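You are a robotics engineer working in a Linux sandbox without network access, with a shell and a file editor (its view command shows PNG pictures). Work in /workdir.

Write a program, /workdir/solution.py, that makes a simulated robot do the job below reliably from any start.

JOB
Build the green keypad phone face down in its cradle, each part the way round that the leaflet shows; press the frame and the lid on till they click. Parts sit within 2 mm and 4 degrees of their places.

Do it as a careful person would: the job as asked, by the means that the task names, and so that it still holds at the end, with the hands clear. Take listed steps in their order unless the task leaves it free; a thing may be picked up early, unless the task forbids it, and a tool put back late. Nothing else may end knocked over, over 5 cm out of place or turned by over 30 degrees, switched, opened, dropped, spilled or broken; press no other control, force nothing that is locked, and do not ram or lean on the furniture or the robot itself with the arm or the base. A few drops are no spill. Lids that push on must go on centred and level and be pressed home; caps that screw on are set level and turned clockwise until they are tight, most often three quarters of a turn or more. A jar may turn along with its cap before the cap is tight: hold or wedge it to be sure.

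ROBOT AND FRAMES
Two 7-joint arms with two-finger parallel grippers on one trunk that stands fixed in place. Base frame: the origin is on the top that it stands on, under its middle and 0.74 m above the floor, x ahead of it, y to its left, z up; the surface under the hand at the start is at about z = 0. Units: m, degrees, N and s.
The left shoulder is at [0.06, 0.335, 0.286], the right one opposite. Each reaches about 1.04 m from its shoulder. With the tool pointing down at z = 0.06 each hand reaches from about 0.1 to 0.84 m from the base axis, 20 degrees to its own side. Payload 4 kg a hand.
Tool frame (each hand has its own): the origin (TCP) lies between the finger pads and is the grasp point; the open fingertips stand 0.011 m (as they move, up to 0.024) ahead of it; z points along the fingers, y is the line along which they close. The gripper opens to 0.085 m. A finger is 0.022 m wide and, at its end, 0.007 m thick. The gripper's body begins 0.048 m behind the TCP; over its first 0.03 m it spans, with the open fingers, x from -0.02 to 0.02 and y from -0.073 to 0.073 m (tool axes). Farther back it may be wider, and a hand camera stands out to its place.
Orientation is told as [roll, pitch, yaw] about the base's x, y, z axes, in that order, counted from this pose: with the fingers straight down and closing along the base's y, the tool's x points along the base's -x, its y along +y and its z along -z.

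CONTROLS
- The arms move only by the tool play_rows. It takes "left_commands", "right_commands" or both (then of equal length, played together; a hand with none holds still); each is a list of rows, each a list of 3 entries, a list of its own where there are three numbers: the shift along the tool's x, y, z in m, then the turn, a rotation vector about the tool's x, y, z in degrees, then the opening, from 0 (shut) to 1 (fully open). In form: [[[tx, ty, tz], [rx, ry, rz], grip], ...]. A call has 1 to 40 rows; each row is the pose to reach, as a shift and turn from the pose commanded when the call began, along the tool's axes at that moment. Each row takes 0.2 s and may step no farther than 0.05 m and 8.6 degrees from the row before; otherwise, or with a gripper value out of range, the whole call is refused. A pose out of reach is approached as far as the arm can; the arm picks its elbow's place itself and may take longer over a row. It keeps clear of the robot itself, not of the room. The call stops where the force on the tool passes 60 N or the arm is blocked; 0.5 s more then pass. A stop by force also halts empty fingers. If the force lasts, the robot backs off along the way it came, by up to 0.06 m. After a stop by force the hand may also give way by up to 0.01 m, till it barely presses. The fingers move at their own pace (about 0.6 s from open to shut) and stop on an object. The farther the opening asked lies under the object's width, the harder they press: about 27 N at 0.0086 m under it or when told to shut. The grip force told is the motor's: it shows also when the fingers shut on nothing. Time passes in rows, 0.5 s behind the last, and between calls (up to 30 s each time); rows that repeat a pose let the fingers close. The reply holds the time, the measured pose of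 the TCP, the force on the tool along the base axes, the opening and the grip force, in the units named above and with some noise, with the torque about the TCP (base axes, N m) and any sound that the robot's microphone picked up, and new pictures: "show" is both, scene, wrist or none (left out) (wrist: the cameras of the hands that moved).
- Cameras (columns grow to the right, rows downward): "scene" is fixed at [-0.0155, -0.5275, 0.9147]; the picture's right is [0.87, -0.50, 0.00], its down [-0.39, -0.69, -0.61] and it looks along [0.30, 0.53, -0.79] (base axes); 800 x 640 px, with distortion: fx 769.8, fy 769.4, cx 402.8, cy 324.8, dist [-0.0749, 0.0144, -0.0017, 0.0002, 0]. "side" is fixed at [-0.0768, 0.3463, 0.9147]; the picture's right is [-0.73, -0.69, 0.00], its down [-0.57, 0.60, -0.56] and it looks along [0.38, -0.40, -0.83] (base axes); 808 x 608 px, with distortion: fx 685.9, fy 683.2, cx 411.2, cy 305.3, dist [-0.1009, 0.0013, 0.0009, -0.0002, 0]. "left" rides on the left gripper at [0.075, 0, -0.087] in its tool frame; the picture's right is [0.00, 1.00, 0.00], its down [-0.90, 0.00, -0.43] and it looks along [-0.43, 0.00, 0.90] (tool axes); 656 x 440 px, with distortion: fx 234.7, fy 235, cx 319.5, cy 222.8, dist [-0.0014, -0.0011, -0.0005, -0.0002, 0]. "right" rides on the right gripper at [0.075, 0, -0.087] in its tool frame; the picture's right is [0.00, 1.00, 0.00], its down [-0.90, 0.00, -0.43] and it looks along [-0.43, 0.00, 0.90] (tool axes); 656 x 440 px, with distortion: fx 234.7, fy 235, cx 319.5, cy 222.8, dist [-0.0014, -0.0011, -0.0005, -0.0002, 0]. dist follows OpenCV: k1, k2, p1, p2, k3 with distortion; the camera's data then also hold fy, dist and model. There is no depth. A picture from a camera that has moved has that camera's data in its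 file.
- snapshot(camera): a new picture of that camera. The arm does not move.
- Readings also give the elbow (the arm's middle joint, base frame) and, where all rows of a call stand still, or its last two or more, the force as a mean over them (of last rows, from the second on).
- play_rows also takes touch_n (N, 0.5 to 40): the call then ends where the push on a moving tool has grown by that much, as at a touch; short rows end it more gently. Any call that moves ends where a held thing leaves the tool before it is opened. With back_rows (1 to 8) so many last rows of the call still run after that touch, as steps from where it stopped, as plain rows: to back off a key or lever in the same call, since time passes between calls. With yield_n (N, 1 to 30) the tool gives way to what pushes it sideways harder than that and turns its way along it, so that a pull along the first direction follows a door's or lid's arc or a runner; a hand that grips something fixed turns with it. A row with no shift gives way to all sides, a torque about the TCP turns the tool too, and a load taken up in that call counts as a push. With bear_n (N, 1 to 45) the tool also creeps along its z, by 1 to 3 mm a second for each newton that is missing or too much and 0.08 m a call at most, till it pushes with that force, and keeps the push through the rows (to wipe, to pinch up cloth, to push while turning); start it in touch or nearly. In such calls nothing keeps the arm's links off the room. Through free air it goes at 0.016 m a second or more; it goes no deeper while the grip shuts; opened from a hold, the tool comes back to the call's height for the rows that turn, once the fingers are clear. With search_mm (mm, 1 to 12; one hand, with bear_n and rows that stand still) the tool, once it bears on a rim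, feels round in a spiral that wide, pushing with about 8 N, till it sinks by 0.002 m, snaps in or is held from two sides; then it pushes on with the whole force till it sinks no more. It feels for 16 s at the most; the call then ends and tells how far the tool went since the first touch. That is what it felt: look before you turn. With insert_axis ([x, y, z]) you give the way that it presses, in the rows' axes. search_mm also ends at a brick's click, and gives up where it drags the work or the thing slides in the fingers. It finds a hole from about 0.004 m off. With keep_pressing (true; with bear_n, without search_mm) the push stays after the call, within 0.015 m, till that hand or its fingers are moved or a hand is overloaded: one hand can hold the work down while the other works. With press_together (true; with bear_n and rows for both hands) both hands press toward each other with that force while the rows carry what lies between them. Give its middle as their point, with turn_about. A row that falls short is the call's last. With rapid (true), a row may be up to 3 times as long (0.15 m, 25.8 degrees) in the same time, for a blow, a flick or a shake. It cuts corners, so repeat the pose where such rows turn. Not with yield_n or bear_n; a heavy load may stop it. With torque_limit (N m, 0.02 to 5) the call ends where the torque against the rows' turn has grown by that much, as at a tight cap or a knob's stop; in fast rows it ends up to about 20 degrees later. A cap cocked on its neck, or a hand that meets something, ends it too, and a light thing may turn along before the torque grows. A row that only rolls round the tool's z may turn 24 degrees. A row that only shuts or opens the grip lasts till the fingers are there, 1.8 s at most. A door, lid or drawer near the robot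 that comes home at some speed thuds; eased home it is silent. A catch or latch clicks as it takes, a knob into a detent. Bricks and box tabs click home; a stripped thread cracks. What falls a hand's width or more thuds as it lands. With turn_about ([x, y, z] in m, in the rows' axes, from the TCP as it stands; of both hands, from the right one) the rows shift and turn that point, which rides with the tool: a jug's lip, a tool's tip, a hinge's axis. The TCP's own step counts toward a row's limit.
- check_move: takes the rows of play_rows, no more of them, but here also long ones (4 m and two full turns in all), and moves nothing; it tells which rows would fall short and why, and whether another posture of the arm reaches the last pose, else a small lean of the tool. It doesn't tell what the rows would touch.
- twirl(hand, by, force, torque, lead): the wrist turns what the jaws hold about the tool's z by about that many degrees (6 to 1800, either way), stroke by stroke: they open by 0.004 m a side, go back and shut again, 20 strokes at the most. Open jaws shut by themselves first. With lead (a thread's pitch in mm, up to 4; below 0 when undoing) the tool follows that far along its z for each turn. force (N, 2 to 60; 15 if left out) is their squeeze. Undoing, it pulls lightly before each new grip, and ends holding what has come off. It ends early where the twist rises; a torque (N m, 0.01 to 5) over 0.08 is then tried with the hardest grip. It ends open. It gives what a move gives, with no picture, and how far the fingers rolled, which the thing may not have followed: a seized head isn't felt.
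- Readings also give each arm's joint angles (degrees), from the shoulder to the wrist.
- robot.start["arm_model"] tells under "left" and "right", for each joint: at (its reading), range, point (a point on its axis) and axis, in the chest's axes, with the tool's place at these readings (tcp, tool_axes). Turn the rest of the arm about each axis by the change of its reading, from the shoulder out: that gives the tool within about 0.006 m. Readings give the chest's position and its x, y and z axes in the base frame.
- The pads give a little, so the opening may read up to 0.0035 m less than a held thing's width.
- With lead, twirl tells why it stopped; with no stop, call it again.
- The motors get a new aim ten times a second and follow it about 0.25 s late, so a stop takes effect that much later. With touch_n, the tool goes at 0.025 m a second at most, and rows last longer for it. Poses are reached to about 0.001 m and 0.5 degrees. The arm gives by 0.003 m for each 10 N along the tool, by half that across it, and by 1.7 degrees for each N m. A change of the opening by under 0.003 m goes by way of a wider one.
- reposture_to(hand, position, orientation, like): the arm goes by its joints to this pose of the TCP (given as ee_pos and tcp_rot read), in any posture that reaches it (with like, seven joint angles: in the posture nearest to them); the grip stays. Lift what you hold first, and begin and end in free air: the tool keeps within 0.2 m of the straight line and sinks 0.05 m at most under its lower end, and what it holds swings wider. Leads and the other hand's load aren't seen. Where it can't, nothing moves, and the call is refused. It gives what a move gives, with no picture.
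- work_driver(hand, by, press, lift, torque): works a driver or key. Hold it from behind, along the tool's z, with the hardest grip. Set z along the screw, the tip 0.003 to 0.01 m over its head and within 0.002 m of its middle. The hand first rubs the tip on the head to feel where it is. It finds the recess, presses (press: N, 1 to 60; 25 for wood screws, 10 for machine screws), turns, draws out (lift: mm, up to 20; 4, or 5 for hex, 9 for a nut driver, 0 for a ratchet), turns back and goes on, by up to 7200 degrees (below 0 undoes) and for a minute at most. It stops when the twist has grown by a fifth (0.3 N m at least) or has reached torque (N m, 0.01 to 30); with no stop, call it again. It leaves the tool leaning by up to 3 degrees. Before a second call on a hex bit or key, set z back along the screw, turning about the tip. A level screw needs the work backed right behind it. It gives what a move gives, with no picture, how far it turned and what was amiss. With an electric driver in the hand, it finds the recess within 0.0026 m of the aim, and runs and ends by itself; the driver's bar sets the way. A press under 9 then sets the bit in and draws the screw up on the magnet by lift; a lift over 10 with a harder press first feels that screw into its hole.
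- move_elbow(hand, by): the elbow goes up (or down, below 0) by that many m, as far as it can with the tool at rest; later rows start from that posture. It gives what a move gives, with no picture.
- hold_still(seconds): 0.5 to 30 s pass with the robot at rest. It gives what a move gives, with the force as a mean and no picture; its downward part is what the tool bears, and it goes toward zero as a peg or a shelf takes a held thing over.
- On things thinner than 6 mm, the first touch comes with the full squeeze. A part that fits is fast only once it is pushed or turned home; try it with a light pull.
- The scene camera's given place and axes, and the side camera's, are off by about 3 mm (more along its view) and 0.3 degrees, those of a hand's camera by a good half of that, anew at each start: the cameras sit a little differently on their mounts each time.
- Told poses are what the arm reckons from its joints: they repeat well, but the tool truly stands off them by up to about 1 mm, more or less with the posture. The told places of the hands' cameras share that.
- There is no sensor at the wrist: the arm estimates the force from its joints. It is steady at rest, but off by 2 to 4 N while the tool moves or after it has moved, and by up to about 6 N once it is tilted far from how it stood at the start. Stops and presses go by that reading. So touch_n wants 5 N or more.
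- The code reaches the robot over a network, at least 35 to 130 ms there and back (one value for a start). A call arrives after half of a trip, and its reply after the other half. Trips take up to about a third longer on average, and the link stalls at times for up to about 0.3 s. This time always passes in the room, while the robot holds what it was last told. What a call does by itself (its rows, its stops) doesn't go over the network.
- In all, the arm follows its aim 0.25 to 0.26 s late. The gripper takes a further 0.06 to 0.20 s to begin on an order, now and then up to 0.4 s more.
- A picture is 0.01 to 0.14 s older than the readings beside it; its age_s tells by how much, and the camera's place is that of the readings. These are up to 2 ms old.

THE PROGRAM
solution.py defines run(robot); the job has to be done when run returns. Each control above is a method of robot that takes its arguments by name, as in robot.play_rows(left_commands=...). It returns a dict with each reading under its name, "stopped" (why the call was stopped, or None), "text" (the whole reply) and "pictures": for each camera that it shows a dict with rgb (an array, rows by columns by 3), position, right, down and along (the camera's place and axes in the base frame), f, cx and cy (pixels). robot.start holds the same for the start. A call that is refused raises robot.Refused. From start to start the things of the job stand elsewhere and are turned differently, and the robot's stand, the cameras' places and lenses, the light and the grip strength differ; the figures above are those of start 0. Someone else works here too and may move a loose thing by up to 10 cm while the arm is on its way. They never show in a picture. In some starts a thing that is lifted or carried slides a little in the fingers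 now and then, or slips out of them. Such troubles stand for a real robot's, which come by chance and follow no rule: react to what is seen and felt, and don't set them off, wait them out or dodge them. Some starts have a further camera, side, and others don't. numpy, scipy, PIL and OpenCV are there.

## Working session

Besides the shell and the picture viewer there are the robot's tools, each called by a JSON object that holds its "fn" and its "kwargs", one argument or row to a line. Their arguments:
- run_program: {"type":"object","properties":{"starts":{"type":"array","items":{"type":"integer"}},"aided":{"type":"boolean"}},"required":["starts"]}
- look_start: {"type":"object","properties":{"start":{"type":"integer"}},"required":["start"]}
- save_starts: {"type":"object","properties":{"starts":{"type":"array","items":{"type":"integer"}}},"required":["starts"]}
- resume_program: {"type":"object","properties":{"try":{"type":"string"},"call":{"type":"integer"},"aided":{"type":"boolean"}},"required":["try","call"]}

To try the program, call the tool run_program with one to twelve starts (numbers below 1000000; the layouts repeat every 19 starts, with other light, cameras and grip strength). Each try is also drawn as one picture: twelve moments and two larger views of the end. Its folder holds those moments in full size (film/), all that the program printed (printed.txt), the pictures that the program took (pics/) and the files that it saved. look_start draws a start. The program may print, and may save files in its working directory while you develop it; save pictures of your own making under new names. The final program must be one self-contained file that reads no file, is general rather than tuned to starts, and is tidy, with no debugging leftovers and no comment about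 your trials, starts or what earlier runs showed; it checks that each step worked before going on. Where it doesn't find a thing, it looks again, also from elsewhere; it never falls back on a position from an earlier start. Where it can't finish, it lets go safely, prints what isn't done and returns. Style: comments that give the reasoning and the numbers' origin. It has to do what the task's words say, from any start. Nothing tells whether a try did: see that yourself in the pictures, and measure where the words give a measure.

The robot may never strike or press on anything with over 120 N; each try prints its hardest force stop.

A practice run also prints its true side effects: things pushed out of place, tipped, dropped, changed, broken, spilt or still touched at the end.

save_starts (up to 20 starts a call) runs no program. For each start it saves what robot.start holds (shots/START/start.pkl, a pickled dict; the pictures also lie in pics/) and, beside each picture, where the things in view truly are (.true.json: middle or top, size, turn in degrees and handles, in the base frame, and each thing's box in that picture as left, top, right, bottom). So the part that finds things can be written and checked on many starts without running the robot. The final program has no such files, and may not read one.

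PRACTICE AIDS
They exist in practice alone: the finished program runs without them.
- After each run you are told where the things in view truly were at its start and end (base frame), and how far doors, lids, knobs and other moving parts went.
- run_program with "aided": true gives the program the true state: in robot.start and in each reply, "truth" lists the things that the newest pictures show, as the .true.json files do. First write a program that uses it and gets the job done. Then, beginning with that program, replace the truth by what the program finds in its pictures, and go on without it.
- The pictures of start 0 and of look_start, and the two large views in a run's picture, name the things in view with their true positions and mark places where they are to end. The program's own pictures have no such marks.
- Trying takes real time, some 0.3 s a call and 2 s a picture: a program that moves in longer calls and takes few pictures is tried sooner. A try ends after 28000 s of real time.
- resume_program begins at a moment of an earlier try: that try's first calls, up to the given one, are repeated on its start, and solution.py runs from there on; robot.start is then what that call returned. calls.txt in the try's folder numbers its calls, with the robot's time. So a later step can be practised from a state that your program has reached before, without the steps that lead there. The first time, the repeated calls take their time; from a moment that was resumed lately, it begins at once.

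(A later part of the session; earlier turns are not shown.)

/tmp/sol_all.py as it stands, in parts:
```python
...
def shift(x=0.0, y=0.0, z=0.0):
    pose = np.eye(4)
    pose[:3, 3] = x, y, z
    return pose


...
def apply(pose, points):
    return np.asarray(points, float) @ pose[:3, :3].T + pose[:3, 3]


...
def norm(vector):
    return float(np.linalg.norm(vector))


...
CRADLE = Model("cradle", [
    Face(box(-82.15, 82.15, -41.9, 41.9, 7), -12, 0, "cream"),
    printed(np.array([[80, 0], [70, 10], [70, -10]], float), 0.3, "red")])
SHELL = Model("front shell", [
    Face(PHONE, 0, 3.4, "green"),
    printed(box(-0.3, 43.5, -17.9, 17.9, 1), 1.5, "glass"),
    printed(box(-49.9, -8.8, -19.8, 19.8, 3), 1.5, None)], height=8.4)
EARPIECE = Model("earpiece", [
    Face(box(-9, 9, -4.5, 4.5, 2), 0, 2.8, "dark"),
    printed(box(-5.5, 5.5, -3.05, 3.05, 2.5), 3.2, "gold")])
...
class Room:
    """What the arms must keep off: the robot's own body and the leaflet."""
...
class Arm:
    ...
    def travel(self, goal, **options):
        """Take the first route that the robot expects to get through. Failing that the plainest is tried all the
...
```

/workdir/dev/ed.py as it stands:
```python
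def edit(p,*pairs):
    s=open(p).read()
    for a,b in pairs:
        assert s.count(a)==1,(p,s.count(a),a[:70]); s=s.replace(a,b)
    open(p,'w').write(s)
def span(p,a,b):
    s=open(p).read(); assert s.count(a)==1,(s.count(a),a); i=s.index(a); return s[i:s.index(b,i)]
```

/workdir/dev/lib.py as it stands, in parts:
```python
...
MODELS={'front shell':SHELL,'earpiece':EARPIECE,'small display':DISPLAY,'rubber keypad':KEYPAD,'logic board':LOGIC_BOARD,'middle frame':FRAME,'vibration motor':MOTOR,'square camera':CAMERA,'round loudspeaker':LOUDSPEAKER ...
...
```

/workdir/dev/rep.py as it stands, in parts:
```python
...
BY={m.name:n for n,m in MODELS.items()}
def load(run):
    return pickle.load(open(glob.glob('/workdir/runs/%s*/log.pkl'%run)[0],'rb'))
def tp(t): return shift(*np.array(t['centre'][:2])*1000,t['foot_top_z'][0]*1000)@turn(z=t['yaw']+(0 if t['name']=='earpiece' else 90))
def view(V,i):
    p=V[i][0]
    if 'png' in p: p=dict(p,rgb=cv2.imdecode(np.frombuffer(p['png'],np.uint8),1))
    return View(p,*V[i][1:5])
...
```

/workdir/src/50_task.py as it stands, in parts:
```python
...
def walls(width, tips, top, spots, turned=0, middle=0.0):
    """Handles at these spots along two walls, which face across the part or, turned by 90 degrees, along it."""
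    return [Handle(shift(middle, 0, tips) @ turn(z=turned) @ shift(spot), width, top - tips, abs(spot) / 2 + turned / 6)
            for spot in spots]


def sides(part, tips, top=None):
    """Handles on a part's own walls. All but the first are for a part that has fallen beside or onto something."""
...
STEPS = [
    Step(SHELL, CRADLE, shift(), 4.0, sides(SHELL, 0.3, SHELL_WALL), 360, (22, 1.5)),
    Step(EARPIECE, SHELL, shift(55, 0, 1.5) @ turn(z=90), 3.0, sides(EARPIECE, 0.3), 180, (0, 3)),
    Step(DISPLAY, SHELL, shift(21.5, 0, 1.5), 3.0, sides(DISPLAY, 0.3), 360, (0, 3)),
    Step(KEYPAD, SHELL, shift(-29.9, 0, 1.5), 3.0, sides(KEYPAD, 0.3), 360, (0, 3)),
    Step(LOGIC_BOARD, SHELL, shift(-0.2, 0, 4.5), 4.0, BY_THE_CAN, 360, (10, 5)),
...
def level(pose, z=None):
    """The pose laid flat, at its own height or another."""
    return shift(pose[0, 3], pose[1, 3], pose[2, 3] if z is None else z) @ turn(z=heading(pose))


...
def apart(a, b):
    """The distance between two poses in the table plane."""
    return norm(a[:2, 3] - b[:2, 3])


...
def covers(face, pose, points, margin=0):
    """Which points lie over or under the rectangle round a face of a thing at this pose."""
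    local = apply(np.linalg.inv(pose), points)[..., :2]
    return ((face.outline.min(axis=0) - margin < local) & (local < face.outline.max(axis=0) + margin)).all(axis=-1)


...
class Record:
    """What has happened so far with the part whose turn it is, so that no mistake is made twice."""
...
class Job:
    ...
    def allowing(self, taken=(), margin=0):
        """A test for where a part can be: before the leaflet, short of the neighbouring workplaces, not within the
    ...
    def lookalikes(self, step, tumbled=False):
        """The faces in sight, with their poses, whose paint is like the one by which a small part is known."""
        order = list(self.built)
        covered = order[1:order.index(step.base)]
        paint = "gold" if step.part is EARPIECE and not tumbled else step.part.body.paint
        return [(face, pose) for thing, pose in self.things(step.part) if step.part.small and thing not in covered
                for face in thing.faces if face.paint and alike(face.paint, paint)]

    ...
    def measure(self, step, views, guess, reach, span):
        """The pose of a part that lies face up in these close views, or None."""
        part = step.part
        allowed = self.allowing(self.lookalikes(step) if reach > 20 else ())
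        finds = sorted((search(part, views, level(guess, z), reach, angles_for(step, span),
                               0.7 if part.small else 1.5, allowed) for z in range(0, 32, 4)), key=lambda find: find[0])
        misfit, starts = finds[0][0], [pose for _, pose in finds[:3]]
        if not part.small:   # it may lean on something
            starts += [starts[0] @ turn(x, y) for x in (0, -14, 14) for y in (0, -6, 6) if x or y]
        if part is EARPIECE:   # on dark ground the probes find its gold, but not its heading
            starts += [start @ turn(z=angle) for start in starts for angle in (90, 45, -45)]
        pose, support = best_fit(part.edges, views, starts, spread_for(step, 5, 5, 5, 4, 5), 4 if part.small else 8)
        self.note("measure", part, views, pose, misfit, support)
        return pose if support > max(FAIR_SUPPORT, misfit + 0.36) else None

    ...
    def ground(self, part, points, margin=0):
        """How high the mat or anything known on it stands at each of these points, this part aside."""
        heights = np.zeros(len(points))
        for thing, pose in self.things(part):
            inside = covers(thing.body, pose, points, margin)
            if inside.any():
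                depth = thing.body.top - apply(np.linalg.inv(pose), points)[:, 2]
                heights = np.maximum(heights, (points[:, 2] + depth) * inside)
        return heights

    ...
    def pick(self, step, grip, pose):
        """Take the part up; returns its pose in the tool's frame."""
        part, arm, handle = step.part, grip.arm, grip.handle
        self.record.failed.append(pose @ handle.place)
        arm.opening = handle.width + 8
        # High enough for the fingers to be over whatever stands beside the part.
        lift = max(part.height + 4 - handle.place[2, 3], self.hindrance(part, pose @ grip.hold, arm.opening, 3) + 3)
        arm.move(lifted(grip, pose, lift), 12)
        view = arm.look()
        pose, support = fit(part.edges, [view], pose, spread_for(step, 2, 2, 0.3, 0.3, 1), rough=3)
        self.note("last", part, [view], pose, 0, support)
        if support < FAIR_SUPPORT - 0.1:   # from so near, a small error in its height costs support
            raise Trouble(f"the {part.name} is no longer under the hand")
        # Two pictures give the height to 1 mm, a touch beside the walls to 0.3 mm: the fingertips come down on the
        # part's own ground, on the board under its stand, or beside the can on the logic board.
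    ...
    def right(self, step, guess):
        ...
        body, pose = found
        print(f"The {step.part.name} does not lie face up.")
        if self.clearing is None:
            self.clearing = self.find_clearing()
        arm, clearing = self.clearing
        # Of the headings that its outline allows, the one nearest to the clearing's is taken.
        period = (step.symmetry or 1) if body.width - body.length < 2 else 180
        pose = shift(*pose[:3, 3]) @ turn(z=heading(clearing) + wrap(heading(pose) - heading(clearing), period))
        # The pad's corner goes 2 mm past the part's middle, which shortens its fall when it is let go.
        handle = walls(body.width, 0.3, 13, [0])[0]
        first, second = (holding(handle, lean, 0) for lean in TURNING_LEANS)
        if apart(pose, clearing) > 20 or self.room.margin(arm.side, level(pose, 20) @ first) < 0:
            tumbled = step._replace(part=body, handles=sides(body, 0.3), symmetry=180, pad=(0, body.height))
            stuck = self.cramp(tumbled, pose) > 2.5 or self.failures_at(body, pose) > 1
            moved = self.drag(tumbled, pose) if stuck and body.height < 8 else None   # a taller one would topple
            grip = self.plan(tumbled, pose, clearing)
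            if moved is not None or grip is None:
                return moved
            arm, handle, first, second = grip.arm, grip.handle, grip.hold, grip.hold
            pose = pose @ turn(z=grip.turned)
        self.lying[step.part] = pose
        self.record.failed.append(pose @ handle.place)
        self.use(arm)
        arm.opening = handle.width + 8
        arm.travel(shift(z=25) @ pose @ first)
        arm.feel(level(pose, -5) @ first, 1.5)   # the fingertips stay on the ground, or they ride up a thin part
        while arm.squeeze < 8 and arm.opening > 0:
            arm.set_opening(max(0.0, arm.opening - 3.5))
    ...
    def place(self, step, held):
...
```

```bash
cd /workdir/dev && python - <<'E'
from ed import edit
edit('../src/50_task.py',
('''        allowed = self.allowing(self.lookalikes(step) if reach > 20 else ())
''','''        allowed = self.allowing(self.lookalikes(step) if reach > 20 else ())
        if part is EARPIECE:   # even from close by, the frame's three contacts together pass for its gold
            allowed = self.allowing(self.lookalikes(step), 10)
'''),
('''                depth = thing.body.top - apply(np.linalg.inv(pose), points)[:, 2]
''','''                tops = np.full(len(points), float(thing.body.top))
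                for face in thing.faces:
                    if face.top < thing.body.top:   # a hollow of the shell, whose guides stand 2.5 mm off the print
                        tops[covers(face, pose, points, 2.5 - margin)] = face.top
                depth = tops - apply(np.linalg.inv(pose), points)[:, 2]
'''),
('''        # The pad's corner goes 2 mm past the part's middle, which shortens its fall when it is let go.
        handle = walls(body.width, 0.3, 13, [0])[0]
''','''        # The pad's corner goes up to 2 mm past the part's middle, which shortens its fall when it is let go.
        # A flat part would be squeezed out from under it then.
        handle = walls(body.width, 0.3, 13 if body.height > 4 else body.height, [0])[0]
        opening = handle.width + 8
'''),
('''            tumbled = step._replace(part=body, handles=sides(body, 0.3), symmetry=180, pad=(0, body.height))
''','''            # It only has to be carried, for which the narrow way serves best.
            handles = [each._replace(cost=each.width / 5 + norm(each.place[:2, 3]) / 2) for each in sides(body, 0.3)]
            tumbled = step._replace(part=body, handles=handles, symmetry=180, pad=(0, body.height))
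'''),
('''            arm, handle, first, second = grip.arm, grip.handle, grip.hold, grip.hold
''','''            arm, handle, opening, first, second = grip.arm, grip.handle, grip.opening, grip.hold, grip.hold
'''),
('''        arm.opening = handle.width + 8
        arm.travel(shift(z=25) @ pose @ first)
''','''        arm.opening = opening
        arm.travel(shift(z=25) @ pose @ first)
'''))
E
cd .. && cat > dev/o7.py <<'E'
from rep import *
# replay close looks for the earpiece: true and false finds
for r in ('046_start700','046_start707'):
    L,V=load(r); notes=[e for e in L if e['kind']=='note']
    job=Job.__new__(Job); job.room=Room(); job.room.leaflet_foot=(520,0); job.record=Record(np.eye(4)); job.furniture=[]
    out=[]; job.note=lambda *a: out.append(a)
    for k,e in enumerate(notes):
        if e['tag']=='measure' and e['part']=='earpiece' and e['b']>0.6:
            job.cradle=e['cradle']; job.built={CRADLE:np.eye(4),SHELL:e['built']['front shell']}; job.lying={MODELS[BY[n]]:p for n,p in e['lying'].items()}
            vs=[view(V,i) for i in e['views']]; t=e['truth']['earpiece']; T=tp(t)
            p=job.measure(STEPS[1],vs,level(e['pose']),*((110,360) if len(vs)==1 else (16,45)))
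            print(r,e['n'],len(vs),t['tilt'],'was %.2f %.2f'%(e['a'],e['b']),'now %.2f %.2f'%out[-1][-2:],p is not None,'err %.0f'%apart(T,out[-1][3]))
E
python dev/o7.py
```

```text
046_start700 84 2 0 was 0.06 1.00 now 0.06 1.00 True err 1
046_start700 297 2 180 was 0.51 0.64 now 0.49 0.51 False err 182
046_start700 297 1 180 was 0.25 0.71 now 0.26 0.67 True err 178
046_start700 303 2 180 was 0.51 0.79 now 0.65 0.27 False err 197
046_start700 362 2 180 was 0.28 0.95 now 0.35 0.95 True err 182
046_start700 370 2 180 was 0.48 0.85 now 0.54 0.52 False err 179
046_start700 385 2 180 was 0.52 0.95 now 0.56 0.55 False err 179
046_start700 399 2 180 was 0.49 0.88 now 0.54 0.50 False err 178
046_start700 412 2 180 was 0.52 0.95 now 0.56 0.55 False err 179
046_start700 418 2 180 was 0.52 0.93 now 0.57 0.49 False err 178
046_start700 432 2 180 was 0.50 0.95 now 0.57 0.57 False err 179
046_start700 446 2 180 was 0.51 0.96 now 0.55 0.96 True err 182
046_start700 459 2 180 was 0.43 0.90 now 0.51 0.91 True err 182
046_start700 465 2 180 was 0.55 0.87 now 0.59 0.51 False err 179
046_start700 507 2 180 was 0.50 0.87 now 0.49 0.87 True err 183
046_start700 526 2 180 was 0.53 0.73 now 0.54 0.74 False err 188
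046_start700 572 2 180 was 0.63 0.69 now 0.61 0.36 False err 8
046_start707 104 2 0 was 0.04 1.00 now 0.04 1.00 True err 1
046_start707 111 2 0 was 0.05 1.00 now 0.05 1.00 True err 1
046_start707 196 2 0 was 0.38 1.00 now 0.07 1.00 True err 1
046_start707 202 2 0 was 0.06 1.00 now 0.06 1.00 True err 0
046_start707 371 2 180 was 0.22 0.92 now 0.40 0.48 False err 143
046_start707 377 2 180 was 0.40 0.77 now 0.48 0.39 False err 145
046_start707 391 2 180 was 0.37 0.71 now 0.49 0.35 False err 140
046_start707 391 1 180 was 0.31 0.74 now 0.36 0.00 False err 140
046_start707 397 2 180 was 0.42 0.75 now 0.55 0.35 False err 140
046_start707 440 2 180 was 0.30 0.81 now 0.40 0.77 True err 151
046_start707 446 2 180 was 0.45 0.75 now 0.48 0.75 False err 152
046_start707 456 2 180 was 0.42 0.69 now 0.41 0.77 False err 146
046_start707 456 1 180 was 0.33 0.64 now 0.33 0.74 True err 145
046_start707 474 1 180 was 0.38 0.64 now 0.44 0.00 False err 325
```

```bash
cd /workdir; ls; md5sum solution.py dev/solution_v5_final.py; wc -l src/*.py; diff -ru src_v5 src | head -400
```

```text
dev
mk.sh
out
pics
runs
shots
solution.py
src
src_v1
src_v2
src_v3
src_v4
src_v5
start0
2a2d20aee0b233a4b3f3869d67e634aa  solution.py
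9272c52afccf2cab74bea1a63b8d9765  dev/solution_v5_final.py
   65 src/10_head.py
  169 src/20_models.py
  317 src/30_vision.py
  308 src/40_arm.py
  875 src/50_task.py
 1734 total
diff -ru src_v5/30_vision.py src/30_vision.py
--- src_v5/30_vision.py	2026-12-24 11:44:55.355743455 +0000
+++ src/30_vision.py	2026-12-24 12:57:51.783308188 +0000
@@ -169,6 +169,30 @@
                 yield pose, short, long
 
 
+def find_back(part, view, plane, reach, step=0.5):
+    """The misfit and pose of a small part on its back whose paint runs on into its ground, so that it makes no patch
+    of its own. Its outline is still a step in colour all round, larger than the unevenness within."""
+    pad, count = int((part.length / 2 + 4) / step), int(reach / step)
+    size, points = 2 * count + 1, grid(plane, count + pad, step)
+    colour = cv2.GaussianBlur(sample(np.dstack(view.colour), view.project(points)), (0, 0), 1.5) / SLACK
+    unlike = paint_maps([view], points, [part.body.paint])[part.body.paint]
+    rim, normals = along(part.body.outline, 2)
+
+    def ring(image, angle, outward):   # what the image holds beside each point of the rim, for all places at once
+        cells = np.round((rim + outward * normals) @ turn(z=angle)[:2, :2].T / step).astype(int) + pad
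+        return np.array([image[i:i + size, j:j + size] for i, j in cells])
+
+    finds = []
+    for angle in np.arange(0, 180, 7.5):
+        inner = ring(colour, angle, -1.5)
+        grain = 0.1 + inner.var(axis=0).sum(axis=-1)
+        contrast = ((inner - ring(colour, angle, 1.2)) ** 2).sum(axis=-1)
+        misfit = (grain / (grain + contrast) + ring(unlike, angle, -2)).mean(axis=0)
+        i, j = np.unravel_index(misfit.argmin(), misfit.shape)
+        finds.append((misfit[i, j], plane @ shift((i - count) * step, (j - count) * step) @ turn(z=angle)))
+    return min(finds, key=lambda find: find[0])
+
+
 def match_edges(edges, pose, view, reach):
     """Look across each visible edge sample for the picture's edge, up to reach pixels off.
 
diff -ru src_v5/50_task.py src/50_task.py
--- src_v5/50_task.py	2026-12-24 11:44:55.355874385 +0000
+++ src/50_task.py	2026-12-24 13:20:41.668610475 +0000
@@ -288,16 +288,22 @@
                 if lead is not None:
                     self.note("survey", step.part, [], lead, 0, 0)
                     yield lead
+            if step.part is EARPIECE:   # from afar it does not stand out from the shell's dark window
+                yield self.cradle @ shift(45 - offset / 2, 0, 1.5)
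 
     def measure(self, step, views, guess, reach, span):
         """The pose of a part that lies face up in these close views, or None."""
         part = step.part
         allowed = self.allowing(self.lookalikes(step) if reach > 20 else ())
+        if part is EARPIECE:   # even from close by, the frame's three contacts together pass for its gold
+            allowed = self.allowing(self.lookalikes(step), 10)
         finds = sorted((search(part, views, level(guess, z), reach, angles_for(step, span),
                                0.7 if part.small else 1.5, allowed) for z in range(0, 32, 4)), key=lambda find: find[0])
         misfit, starts = finds[0][0], [pose for _, pose in finds[:3]]
         if not part.small:   # it may lean on something
             starts += [starts[0] @ turn(x, y) for x in (0, -14, 14) for y in (0, -6, 6) if x or y]
+        if part is EARPIECE:   # on dark ground the probes find its gold, but not its heading
+            starts += [start @ turn(z=angle) for start in starts for angle in (90, 45, -45)]
         pose, support = best_fit(part.edges, views, starts, spread_for(step, 5, 5, 5, 4, 5), 4 if part.small else 8)
         self.note("measure", part, views, pose, misfit, support)
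         return pose if support > max(FAIR_SUPPORT, misfit + 0.36) else None
@@ -337,7 +343,11 @@
         for thing, pose in self.things(part):
             inside = covers(thing.body, pose, points, margin)
             if inside.any():
-                depth = thing.body.top - apply(np.linalg.inv(pose), points)[:, 2]
+                tops = np.full(len(points), float(thing.body.top))
+                for face in thing.faces:
+                    if face.top < thing.body.top:   # a hollow of the shell, whose guides stand 2.5 mm off the print
+                        tops[covers(face, pose, points, 2.5 - margin)] = face.top
+                depth = tops - apply(np.linalg.inv(pose), points)[:, 2]
                 heights = np.maximum(heights, (points[:, 2] + depth) * inside)
         return heights
 
@@ -594,9 +604,12 @@
                 return None
             self.use(self.arm if self.arm in arms else arms[0])
             self.arm.travel(self.arm.freest(poses))
-            view = self.arm.look()
-            patches = [patch for patch in find_tumbled(part, view, level(guess) @ shift(z=part.height), 40, 0.4, 3.5)
-                       if allowed(patch[0][:3, 3])]
+            view, plane = self.arm.look(), level(guess) @ shift(z=part.height)
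+            patches = [patch for patch in find_tumbled(part, view, plane, 40, 0.4, 3.5) if allowed(patch[0][:3, 3])]
+            if part is EARPIECE:
+                misfit, back = find_back(part, view, plane, 40)
+                if misfit < 0.15 and (self.on_phone(back) or allowed(back[:3, 3])):   # bare glass has 0.2 or more
+                    patches = [(back @ turn(z=90), part.width, part.length)]
             if not patches:
                 return None
             pose, short, long = min(patches, key=lambda patch: apart(patch[0], guess))
@@ -626,22 +639,26 @@
         # Of the headings that its outline allows, the one nearest to the clearing's is taken.
         period = (step.symmetry or 1) if body.width - body.length < 2 else 180
         pose = shift(*pose[:3, 3]) @ turn(z=heading(clearing) + wrap(heading(pose) - heading(clearing), period))
-        # The pad's corner goes 2 mm past the part's middle, which shortens its fall when it is let go.
-        handle = walls(body.width, 0.3, 13, [0])[0]
+        # The pad's corner goes up to 2 mm past the part's middle, which shortens its fall when it is let go.
+        # A flat part would be squeezed out from under it then.
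+        handle = walls(body.width, 0.3, 13 if body.height > 4 else body.height, [0])[0]
+        opening = handle.width + 8
         first, second = (holding(handle, lean, 0) for lean in TURNING_LEANS)
         if apart(pose, clearing) > 20 or self.room.margin(arm.side, level(pose, 20) @ first) < 0:
-            tumbled = step._replace(part=body, handles=sides(body, 0.3), symmetry=180, pad=(0, body.height))
+            # It only has to be carried, for which the narrow way serves best.
+            handles = [each._replace(cost=each.width / 5 + norm(each.place[:2, 3]) / 2) for each in sides(body, 0.3)]
+            tumbled = step._replace(part=body, handles=handles, symmetry=180, pad=(0, body.height))
             stuck = self.cramp(tumbled, pose) > 2.5 or self.failures_at(body, pose) > 1
             moved = self.drag(tumbled, pose) if stuck and body.height < 8 else None   # a taller one would topple
             grip = self.plan(tumbled, pose, clearing)
             if moved is not None or grip is None:
                 return moved
-            arm, handle, first, second = grip.arm, grip.handle, grip.hold, grip.hold
+            arm, handle, opening, first, second = grip.arm, grip.handle, grip.opening, grip.hold, grip.hold
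             pose = pose @ turn(z=grip.turned)
         self.lying[step.part] = pose
         self.record.failed.append(pose @ handle.place)
         self.use(arm)
-        arm.opening = handle.width + 8
+        arm.opening = opening
         arm.travel(shift(z=25) @ pose @ first)
         arm.feel(level(pose, -5) @ first, 1.5)   # the fingertips stay on the ground, or they ride up a thin part
         while arm.squeeze < 8 and arm.opening > 0:
@@ -736,10 +753,17 @@
         start = shift(z=-1.3) @ arm.pose   # 1.3 mm past the touch press with about 4 N
         home = seat @ np.linalg.inv(level(offset, 0)) @ between(seat, start)
         circle = [shift(1.2 * np.cos(angle), 1.2 * np.sin(angle)) @ home for angle in np.radians(range(0, 361, 45))]
-        arm.send([start] + straight(start, home, 1.5, 2.0) + circle + [home])
+        arm.send([start] + straight(start, home, 1.5, 4.0 if step.part.small else 2.0) + circle + [home])
         self.note("slid", step.part, [], arm.pose, arm.force[2], arm.pose[2, 3] - start[2, 3])
         arm.aim = arm.pose.copy()
 
+    def slide_home(self, step, offset):
+        """Slide a part to its seat that leans on the guides, too deep between the walls for the fingers to take it."""
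+        self.record.drags.append(-offset[:3, 3] / norm(offset[:3, 3]))
+        self.touch_top(step, offset)
+        self.nudge(step, offset)
+        self.arm.rise(10, 4)
+
     def clicked(self):
         return any("snap" in arm.heard for arm in self.arms.values())
 
@@ -819,8 +843,11 @@
                     grip, pose = self.approach(step)
                     seat = self.seat(step)
                     # A part that slipped out over its seat may have fallen right in.
-                    askew = abs(wrap(heading(pose) - heading(seat), step.symmetry or 1))
-                    if checked or apart(pose, seat) > 3 or askew > 8:
+                    askew = wrap(heading(pose) - heading(seat), step.symmetry or 1)
+                    stuck = step.part is EARPIECE and self.failures_at(step.part, pose) > len(self.record.drags)
+                    if stuck and apart(pose, seat) < 20:
+                        self.slide_home(step, shift(*between(seat, pose)[:3, 3]) @ turn(z=askew))
+                    elif checked or apart(pose, seat) > 3 or abs(askew) > 8:
                         checked = False
                         self.place(step, self.pick(step, grip, pose))
                 checked = True
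```

```bash
cd /workdir; cat src/50_task.py | sed -n 1,460p
```

```text
# ------------------------------------------------------------------ the leaflet's steps

# A handle is a place midway between two opposite walls, at the height for the fingertips, with its y across them.
# depth: how much of the walls' height the pads then cover; cost: how much worse it is than the part's best handle.
Handle = collections.namedtuple("Handle", "place width depth cost")
# base: what the part sits in; seat: where, in the base's frame; rim: how far the guides round the seat stand over it;
# symmetry: the turn after which it looks and fits the same (0: round); pad: a flat spot (u, z) to press on.
Step = collections.namedtuple("Step", "part base seat rim handles symmetry pad")
# turned: by how much the part's frame is turned within its symmetry; hold: the tool in that frame;
# opening: of the fingers on their way down.
Grip = collections.namedtuple("Grip", "arm turned handle hold opening")


def walls(width, tips, top, spots, turned=0, middle=0.0):
    """Handles at these spots along two walls, which face across the part or, turned by 90 degrees, along it."""
    return [Handle(shift(middle, 0, tips) @ turn(z=turned) @ shift(spot), width, top - tips, abs(spot) / 2 + turned / 6)
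            for spot in spots]


def sides(part, tips, top=None):
    """Handles on a part's own walls. All but the first are for a part that has fallen beside or onto something."""
    spots = (0, 7, -7) if part.small else (0, 12, -12) if part.length < 60 else (0, 16, -16, 32, -32, 48, -48)
    handles = walls(part.width, tips, top or part.body.top, spots)
    if part.length < 60:
        handles += walls(part.length, tips, part.body.top, spots, 90)
    return handles


SHELL_WALL = 4.5   # its height; only the posts at the corners stand higher
# The logic board is only 1.7 mm thick, so it is taken by the metal can on its back.
BY_THE_CAN = walls(25.8, 2.2, 5, [0], 0, 10.15) + walls(23.9, 2.2, 5, [0], 90, 10.15)

# Each seat is the middle of the play (about 0.5 mm each way) that the part has in its guides.
STEPS = [
    Step(SHELL, CRADLE, shift(), 4.0, sides(SHELL, 0.3, SHELL_WALL), 360, (22, 1.5)),
    Step(EARPIECE, SHELL, shift(55, 0, 1.5) @ turn(z=90), 3.0, sides(EARPIECE, 0.3), 180, (0, 3)),
    Step(DISPLAY, SHELL, shift(21.5, 0, 1.5), 3.0, sides(DISPLAY, 0.3), 360, (0, 3)),
    Step(KEYPAD, SHELL, shift(-29.9, 0, 1.5), 3.0, sides(KEYPAD, 0.3), 360, (0, 3)),
    Step(LOGIC_BOARD, SHELL, shift(-0.2, 0, 4.5), 4.0, BY_THE_CAN, 360, (10, 5)),
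    Step(FRAME, SHELL, shift(0, 0, 4.5), 4.0, sides(FRAME, 2.0), 360, (-12, 7)),
    Step(MOTOR, FRAME, shift(26.1, -15, 7), 2.0, sides(MOTOR, 2.4), 180, (0, 6)),
    Step(CAMERA, FRAME, shift(49.8, 0, 7), 2.0, sides(CAMERA, 1.9), 90, (0, 6)),
    Step(LOUDSPEAKER, FRAME, shift(26, 8, 7), 2.0, sides(LOUDSPEAKER, 2.4), 0, (0, 6)),
    Step(BATTERY, FRAME, shift(-22.2, 0, 7), 3.0, sides(BATTERY, 2.0), 360, (0, 6)),
    Step(LID, FRAME, shift(0, 0, 7), 7.0, sides(LID, 3.0), 360, (0, 9))]
CLICKING = (FRAME, LID)

BOARD_LEVEL, CRADLE_LEVEL, STAND_LEVEL = 8.0, 12.0, 15.0   # of their tops, over the mat
LEVELS = (0.0, BOARD_LEVEL, STAND_LEVEL, 22.0)             # where a part may come to lie; the last is the phone
LOOK_HEIGHT = 35.0    # over a grip, for the close pictures
FAIR_MISFIT, FAIR_SUPPORT = 0.4, 0.55   # a part in plain view has a misfit under 0.25 and a support over 0.65
FIRM = 12.0           # N of squeeze
# The farthest that the hand can lean each way, 25 mm clear of the mat. Together they make a quarter turn.
TURNING_LEANS = (52, -38)


def level(pose, z=None):
    """The pose laid flat, at its own height or another."""
    return shift(pose[0, 3], pose[1, 3], pose[2, 3] if z is None else z) @ turn(z=heading(pose))


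def tilt(pose):
    return np.degrees(np.arccos(min(abs(pose[2, 2]), 1.0)))


def apart(a, b):
    """The distance between two poses in the table plane."""
    return norm(a[:2, 3] - b[:2, 3])


def holding(handle, lean, flip):
    """The tool in a part's frame, leaning about the line along which it closes, its camera to one end or the other."""
    tool = turn(y=lean) @ turn(z=flip) @ DOWN
    # A leaning pad touches the part in a triangle at its lower corner; the triangle's middle goes to the handle.
    lower, reach = -np.sign(round(tool[2, 0], 6)), tip_reach(handle.width)
    inset = min(handle.depth / (3 * abs(np.tan(np.radians(lean))) + 1e-6), 4)   # the smallest walls end 5 mm off
    contact, corner = apply(tool, [(lower * (PAD_HALF_WIDTH - inset), 0, reach),
                                   (lower * PAD_HALF_WIDTH, 0, reach)])
    return handle.place @ shift(-contact[0], 0, -corner[2]) @ tool


def levelled(handle, pose, share):
    """The handle of a sloping part, rolled toward the level about its lower wall by this share of the slope."""
    slope = np.degrees(np.arcsin((pose @ handle.place)[2, 1]))
    lower = shift(y=-np.sign(slope) * handle.width / 2)
    return handle._replace(place=handle.place @ lower @ turn(x=-slope * share) @ np.linalg.inv(lower),
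                           cost=handle.cost + abs(slope) * (0.5 + share))


def handles_at(step, pose):
    """The handles of a part at this pose. On a slope the fingers may need to stand more upright than the part."""
    return [levelled(handle, pose, share) for handle in step.handles
            for share in ((0, 0.5, 1) if tilt(pose) > 5 else (0,))]


def lifted(grip, pose, height):
    """The tool at this height over its grip on a part at this pose."""
    return shift(*(pose @ grip.handle.place)[:3, 2] * height) @ pose @ grip.hold


def finger_points(opening):
    """Points on the fingers' ends and outsides in the tool's frame, with 1 mm to spare."""
    half, tip = opening / 2, tip_reach(opening)
    return np.array([(x, side * (half + out), tip - up) for x in (-12, -6, 0, 6, 12) for side in (1, -1)
                     for out, up in ((0, 0), (8, 0), (11, 8), (17, 18), (25, 30))])


def angles_for(step, span=360):
    span = min(span, step.symmetry)
    return np.arange(-span / 2, span / 2 + 0.1, 7.5 if step.part.small else 4)


def spread_for(step, u, v, z, lean, yaw):
    """A spread for fit. A small part's lean does not show in a picture, nor a round one's yaw."""
    lean = min(lean, 0.3) if step.part.small else lean
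    return u, v, z, lean, lean, yaw if step.symmetry else 0.01


def covers(face, pose, points, margin=0):
    """Which points lie over or under the rectangle round a face of a thing at this pose."""
    local = apply(np.linalg.inv(pose), points)[..., :2]
    return ((face.outline.min(axis=0) - margin < local) & (local < face.outline.max(axis=0) + margin)).all(axis=-1)


def fingertips_on(point, angle):
    """The upright tool, with this heading, whose shut fingertips end at the point."""
    return shift(*point) @ turn(z=angle) @ DOWN @ shift(z=-tip_reach(0))


# ------------------------------------------------------------------ the job

class Record:
    """What has happened so far with the part whose turn it is, so that no mistake is made twice."""

    def __init__(self, pose):
        self.last_seen = self.lost_at = pose     # where it last lay, and where the hand was when trouble came
        self.grip = None                         # the one last planned
        self.mistaken = []                       # spots where a close look did not show it
        self.failed = []                         # places of handles that did not hold
        self.unreached = []                      # grips that the arm could not get to
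        self.misses = 0                          # how often the fingers closed past it
        self.drags = []                          # directions in which it has been dragged


class Job:
    def __init__(self, robot):
        self.room = Room()
        self.arms = {side: Arm(robot, side, self.room) for side in OUTWARD}
        self.arm = self.arms["right"]            # the one at work; the other is parked
        self.cradle = None                       # as last seen
        self.furniture = []                      # the boards and stands with their poses
        self.built = {CRADLE: np.eye(4)}         # what is in place, in the cradle's frame
        self.lying = {}                          # the loose parts, as last seen
        self.clearing = None                     # an arm and a spot where it can turn a part over
        self.record = Record(np.eye(4))

    def use(self, arm):
        for other in self.arms.values():
            if other is not arm:
                other.park()
        self.arm = arm

    def seat(self, step):
        return self.cradle @ self.built[step.base] @ step.seat

    def things(self, but):
        """All known things with their poses, but for this one."""
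        poses = {**self.lying, **{thing: self.cradle @ pose for thing, pose in self.built.items()}}
        return [(thing, pose) for thing, pose in poses.items() if thing is not but] + self.furniture

    def on_phone(self, pose):
        return covers(SHELL.body, self.cradle, pose[:3, 3])

    def note(self, *args):
        pass

    # ---- finding

    def survey(self, offset=0.0):
        """Pictures of the whole table, 130 mm apart so that each spot is clear of the fingers in one of them.
        Each hand is rolled toward the trunk to take in the space beside it."""
        views = []
        for arm in sorted(self.arms.values(), key=lambda arm: arm is not self.arm):
            self.use(arm)
            outward, snapshots = OUTWARD[arm.side], []
            arm.opening = FULL_OPENING
            for y in {"left": (360, 230, 100), "right": (-480, -350, -220, -90)}[arm.side]:
                arm.travel(shift(340, y - offset * outward, 125) @ turn(y=10) @ turn(z=90 * outward) @ DOWN, height=100)
                snapshots.append(arm.snapshot())
            if arm.gain is None:
                arm.calibrate(snapshots)
            views += [View(*snapshot, arm.mount, arm.gain) for snapshot in snapshots]
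        return views

    def sight_parts(self, views, steps):
        """Find the parts of these steps in a survey, face up on their stands, the frame and the lid near the mat."""
        taken = [(SHELL.body, self.cradle)]
        # Large parts first: they are the surer finds, and their details must not pass for small parts.
        for step in sorted(steps, key=lambda step: (step.part is LID, -step.part.length)):
            finds = self.search_table(views, step, [3.0 if step.part in CLICKING else STAND_LEVEL], taken)
            misfit, pose = min(finds, key=lambda find: find[0])
            self.note("survey", step.part, [], pose, misfit, 0)
            if misfit < FAIR_MISFIT:
                self.lying[step.part] = pose
                taken.append((step.part.body, pose))

    def take_stock(self):
        """Find the cradle, the leaflet and the parts as they are laid out."""
        for offset in (0.0, 65.0, 30.0):
            try:
                views = self.survey(offset)
            except Trouble as trouble:
                self.recover(trouble)
                continue
            misfit, self.cradle = search(CRADLE, views, shift(300, 0, CRADLE_LEVEL), 240, np.arange(-180, 180, 4), 3.0)
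            if misfit < FAIR_MISFIT:
                break
        else:
            raise Trouble("the cradle is not to be seen")
        self.room.leaflet_foot = find_leaflet(views, self.cradle)[1:]
        self.sight_parts(views, STEPS)
        boards = find_patches(views, "board", level(self.cradle, BOARD_LEVEL), 560, 2.0)
        self.furniture = [(block("board", short, long, BOARD_LEVEL, "board"), level(pose, 0))
                          for pose, short, long in boards if 150 < short < long < 280]
        # A stand is two thirds as large as its part, and ends 13 mm short of a long one's ends.
        self.furniture += [(block("stand", max(part.length * 2 / 3, part.length - 26), part.width * 2 / 3,
                                  STAND_LEVEL - BOARD_LEVEL, "slate"), level(pose, BOARD_LEVEL))
                           for part, pose in self.lying.items() if part not in CLICKING]

    def allowing(self, taken=(), margin=0):
        """A test for where a part can be: before the leaflet, short of the neighbouring workplaces, not within the
        faces that are taken and not where it was looked for in vain."""
        def allowed(points):
            x, y = points[..., 0], points[..., 1]
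            a, b = self.room.leaflet_foot
            free = (0 < x) & (x < a + b * y) & (-600 < y - self.cradle[1, 3]) & (y - self.cradle[1, 3] < 420)
            for face, pose in taken:
                free &= ~covers(face, pose, points, margin)
            for pose in self.record.mistaken:
                free &= np.hypot(x - pose[0, 3], y - pose[1, 3]) > 12
            return free
        return allowed

    def lookalikes(self, step, tumbled=False):
        """The faces in sight, with their poses, whose paint is like the one by which a small part is known."""
        order = list(self.built)
        covered = order[1:order.index(step.base)]
        paint = "gold" if step.part is EARPIECE and not tumbled else step.part.body.paint
        return [(face, pose) for thing, pose in self.things(step.part) if step.part.small and thing not in covered
                for face in thing.faces if face.paint and alike(face.paint, paint)]

    def search_table(self, views, step, levels, taken):
        """The best misfit and pose of a part, face up, in each picture of a survey and at each level. A large
        part may lie across two pictures."""
        part = step.part
        areas = [([view], view.camera[1, 3], 260) for view in views] + [(views, -60, 480)] * (not part.small)
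        return [search(part, some, shift(270, y, z), reach, angles_for(step), 1.25 if part.small else 2.5,
                       self.allowing(taken)) for some, y, reach in areas for z in levels]

    def seek(self, views, step):
        """The likeliest place in a survey for a part that has got lost, or None. It may lie on anything, a small
        one on any of its faces, and most likely near the way that it was carried."""
        part, start, end = step.part, self.record.last_seen, self.record.lost_at

        def doubt(misfit, pose, lookalikes):   # what is seen at a slant may be 8 mm from where it seems to be
            detour = apart(start, pose) + apart(pose, end) - apart(start, end)
            return misfit + min(detour / 3000, 0.2) + 0.15 * (not self.allowing(lookalikes, 8)(pose[:3, 3]))

        lookalikes = self.lookalikes(step)
        finds = [(doubt(misfit, pose, lookalikes), pose)
                 for misfit, pose in self.search_table(views, step, LEVELS, lookalikes) if misfit < FAIR_MISFIT + 0.1]
        if part.small:
            lookalikes = self.lookalikes(step, tumbled=True)
            finds += [(doubt(0.15, pose, lookalikes), pose) for view in views
                      for pose, _, _ in find_tumbled(part, view, shift(270, view.camera[1, 3], 10), 260, 0.8, 6)
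                      if self.allowing(lookalikes)(pose[:3, 3])]
        return min(finds, key=lambda find: find[0], default=(0, None))[1]

    def leads(self, step):
        """Places to look for a lost part: the three likeliest from each of three surveys, taken from other spots."""
        for offset in (0.0, 65.0, 30.0):
            views = self.survey(offset)
            self.sight_parts(views, [later for later in STEPS if later.part not in (step.part, *self.built)])
            for _ in range(3):
                lead = self.seek(views, step)
                if lead is not None:
                    self.note("survey", step.part, [], lead, 0, 0)
                    yield lead
            if step.part is EARPIECE:   # from afar it does not stand out from the shell's dark window
                yield self.cradle @ shift(45 - offset / 2, 0, 1.5)

    def measure(self, step, views, guess, reach, span):
        """The pose of a part that lies face up in these close views, or None."""
        part = step.part
        allowed = self.allowing(self.lookalikes(step) if reach > 20 else ())
        if part is EARPIECE:   # even from close by, the frame's three contacts together pass for its gold
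            allowed = self.allowing(self.lookalikes(step), 10)
        finds = sorted((search(part, views, level(guess, z), reach, angles_for(step, span),
                               0.7 if part.small else 1.5, allowed) for z in range(0, 32, 4)), key=lambda find: find[0])
        misfit, starts = finds[0][0], [pose for _, pose in finds[:3]]
        if not part.small:   # it may lean on something
            starts += [starts[0] @ turn(x, y) for x in (0, -14, 14) for y in (0, -6, 6) if x or y]
        if part is EARPIECE:   # on dark ground the probes find its gold, but not its heading
            starts += [start @ turn(z=angle) for start in starts for angle in (90, 45, -45)]
        pose, support = best_fit(part.edges, views, starts, spread_for(step, 5, 5, 5, 4, 5), 4 if part.small else 8)
        self.note("measure", part, views, pose, misfit, support)
        return pose if support > max(FAIR_SUPPORT, misfit + 0.36) else None

    def sight_base(self, step, views, poses):
        """Renew the poses of the cradle and of the step's base from views that show the part at these poses.

        The arm's reckoning is off by a millimetre or two, differently in each posture; that drops out when seat and
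        part are taken from the same pictures."""
        def clear_of(parts):
            things = [(part, self.cradle @ self.built[part]) for part in parts]
            return [view.without((step.part, pose), *things) for view, pose in zip(views, poses)]

        order = list(self.built)
        clear, known = clear_of(order[1:]), level(self.cradle, CRADLE_LEVEL)
        pose, support = fit(CRADLE.edges, clear, self.cradle, (4, 4, 2, 0.25, 0.25, 2), known, rough=7)
        if support < 0.75:
            start = search(CRADLE, clear, known, 12, np.arange(-4, 5), 1.0)[1]
            pose, support = fit(CRADLE.edges, clear, start, (4, 4, 2, 0.25, 0.25, 2), known, rough=7)
        self.note("cradle", CRADLE, clear, pose, 0, support)
        if support < 0.6:
            raise Trouble("the cradle does not show clearly")
        self.cradle = pose
        if step.base is not CRADLE:   # the phone has some play in the cradle
            clear = clear_of(order[order.index(step.base) + 1:])
            pose, support = fit(step.base.edges, clear, self.cradle @ self.built[step.base],
                                (0.4, 0.4, 0.01, 0.01, 0.01, 0.3), rough=3)
            self.note("base", step.base, clear, pose, 0, support)
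            if support > 0.7:
                self.built[step.base] = between(self.cradle, pose)

    # ---- picking

    def ground(self, part, points, margin=0):
        """How high the mat or anything known on it stands at each of these points, this part aside."""
        heights = np.zeros(len(points))
        for thing, pose in self.things(part):
            inside = covers(thing.body, pose, points, margin)
            if inside.any():
                tops = np.full(len(points), float(thing.body.top))
                for face in thing.faces:
                    if face.top < thing.body.top:   # a hollow of the shell, whose guides stand 2.5 mm off the print
                        tops[covers(face, pose, points, 2.5 - margin)] = face.top
                depth = tops - apply(np.linalg.inv(pose), points)[:, 2]
                heights = np.maximum(heights, (points[:, 2] + depth) * inside)
        return heights

    def hindrance(self, part, tool, opening, margin=0):
        """How deep the fingers would reach into anything but this part."""
        points = apply(tool, finger_points(opening))
        return max(0.0, (self.ground(part, points, margin) - points[:, 2]).max())

    def plan(self, step, pose, goal):
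        """The best grip that an arm can take at the part's pose and bring to the goal, or None. The costs count
        like degrees of lean."""
        options = []
        for turned, handle in [(turned, handle) for turned in np.arange(0, 360, step.symmetry or 30)
                               for handle in handles_at(step, pose @ turn(z=turned))]:
            start = pose @ turn(z=turned)
            place = start @ handle.place
            failures = sum(apart(place, failed) < 4 and norm(np.cross(place[:3, 1], failed[:3, 1])) < 0.08
                           for failed in self.record.failed)
            cost = handle.cost + 25 * failures + abs(wrap(heading(start) - heading(goal))) / 4
            leans = [0] if step.part.small and norm(handle.place[:2, 3]) else range(-40, 41, 5)
            for arm, flip, lean in itertools.product(self.arms.values(), (180, 0), leans):
                # Upright fingers hold best, and the camera sees best from the upper side of a lean.
                awkward = abs(lean) * (2 if step.part.height < 6.5 else 1) + 15 * (lean * (flip - 90) > 0)
                options.append((cost + awkward + 3 * (flip == 0) + 4 * (arm is not self.arm),
                                arm, turned, handle, lean, flip))
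        best, least = None, np.inf
        for cost, arm, turned, handle, lean, flip in sorted(options, key=lambda option: option[0]):
            if cost >= least:
                break
            start, hold = pose @ turn(z=turned), holding(handle, lean, flip)
            margin = min(self.room.margin(arm.side, shift(z=z) @ place @ hold)
                         for place in (start, goal) for z in (0, LOOK_HEIGHT))
            cost += 3 * max(0, 12 - margin) + 20 * sum(grip.arm is arm and norm(rotvec(between(grip.hold, hold))) < 15
                                                       for grip in self.record.unreached)
            if margin <= 0 or cost >= least:
                continue
            # A millimetre of hindrance may be an error of the pictures; each further one costs pad on the walls.
            # Things may also stand 3 mm from where they seem to.
            extra, opening = min((extra + sum(price * max(0, self.hindrance(step.part, start @ hold, opening, near) - 1)
                                              for near, price in ((0, 9), (3, 3))), opening)
                                 for extra, opening in ((0, handle.width + 8), (5, handle.width + 4.5)))
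            cost += extra
            if cost < least and margin < 40:   # far from all limits the way between the two is free as well
                first, last = (shift(z=LOOK_HEIGHT) @ place @ hold for place in (start, goal))
                twist = posture(arm.side, first, 20)[2]
                _, spare = next(self.room.routes(arm.side, first, last, twist, opening), (None, -np.inf))
                cost += 8 * max(0, 6 - spare)
            if cost < least:
                best, least = Grip(arm, turned, handle, hold, opening), cost
        self.record.grip = best
        return best

    def cramp(self, step, pose, margin=0):
        """The hindrance to the fingers at the freest handle of a part at this pose."""
        return min(self.hindrance(step.part, pose @ holding(handle, 0, 0), handle.width + 4.5, margin)
                   for handle in handles_at(step, pose))

    def failures_at(self, part, pose):
        return sum(covers(part.body, pose, failed[:3, 3], 8) for failed in self.record.failed)

    def ways_out(self, step, pose):
        """The ways to drag a part: each as its cost, the shut fingers on the part's top, and the shift."""
        part = step.part
        rim, top = apply(pose, part.rim), apply(pose, (step.pad[0], 0, step.pad[1]))

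        def blocked(push):   # how much of the rim would be inside other things or within 30 mm of the leaflet
            moved = rim + push
            return np.mean((self.ground(part, moved) > rim[:, 2] + 1.5) | ~self.allowing()(moved + (30, 0, 0)))

        for angle in range(0, 360, 15):
            direction = turn(z=angle)[:3, 0]
            # Next to a wall only the fingers' narrow side gets near enough, and only over the part's far edge.
            tools = [fingertips_on(top + ahead * direction, angle) for ahead in (0, 5, min(10, part.width / 2 + 7))]
            tool = next((tool for tool in tools if self.hindrance(part, tool, 0, 1) < 0.5), None)
            repeats = sum(direction @ earlier > 0.7 for earlier in self.record.drags)
            for distance in range(5, 141, 5) if tool is not None else ():
                push = direction * distance
                if blocked(push) > blocked(0) or self.hindrance(part, shift(*push) @ tool, 0) > 0.5:
                    break
                if distance >= 15 and distance % 10:
                    under = self.ground(part, rim + push, 2)
                    there = level(shift(*push) @ pose, under.max())
                    # Room at any handle will do, but room at the best one is better, and so is even ground.
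                    cramps = self.cramp(step, there, 4), self.cramp(step._replace(handles=step.handles[:1]), there, 4)
                    cost = np.maximum(cramps, 1) @ (10, 3) + 25 * (np.ptp(under) > 1) + 15 * repeats + distance / 4
                    yield cost, tool, shift(*push)

    def drag(self, step, pose):
        """Slide a part that has fallen among other things to where the fingers have more room. The fingertips' rubber
        grips its top better than the mat holds it. Returns about where it is then, or None if there is no way."""
        if self.on_phone(pose):   # its guides are in the way
            return None
        for _, tool, push in sorted(self.ways_out(step, pose), key=lambda way: way[0]):
            options = [(min(self.room.margin(arm.side, place) for place in (either, push @ either)), arm, either)
                       for arm in self.arms.values() for either in (tool, tool @ turn(z=180))]
            margin, arm, tool = max(options, key=lambda option: min(option[0], 10) + (option[1] is self.arm))
            if margin > 0:
                print(f"The {step.part.name} leaves no room for the fingers.")
                self.use(arm)
                arm.opening = 0.0
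                arm.travel(shift(z=15) @ tool)
                arm.feel(shift(z=-8) @ tool, 1.5)
                arm.send(straight(arm.aim, push @ arm.aim, 3.6), bear_n=7)   # the reading is off by up to 4 N
                self.note("dragged", step.part, [], push @ pose, norm(push[:3, 3]), 0)
                arm.rise(max(10, CARRY_HEIGHT - tips_height(arm.aim, 0)))
                self.record.failed = []
                self.record.drags.append(push[:3, 3] / norm(push[:3, 3]))
                return push @ pose
        return None
```

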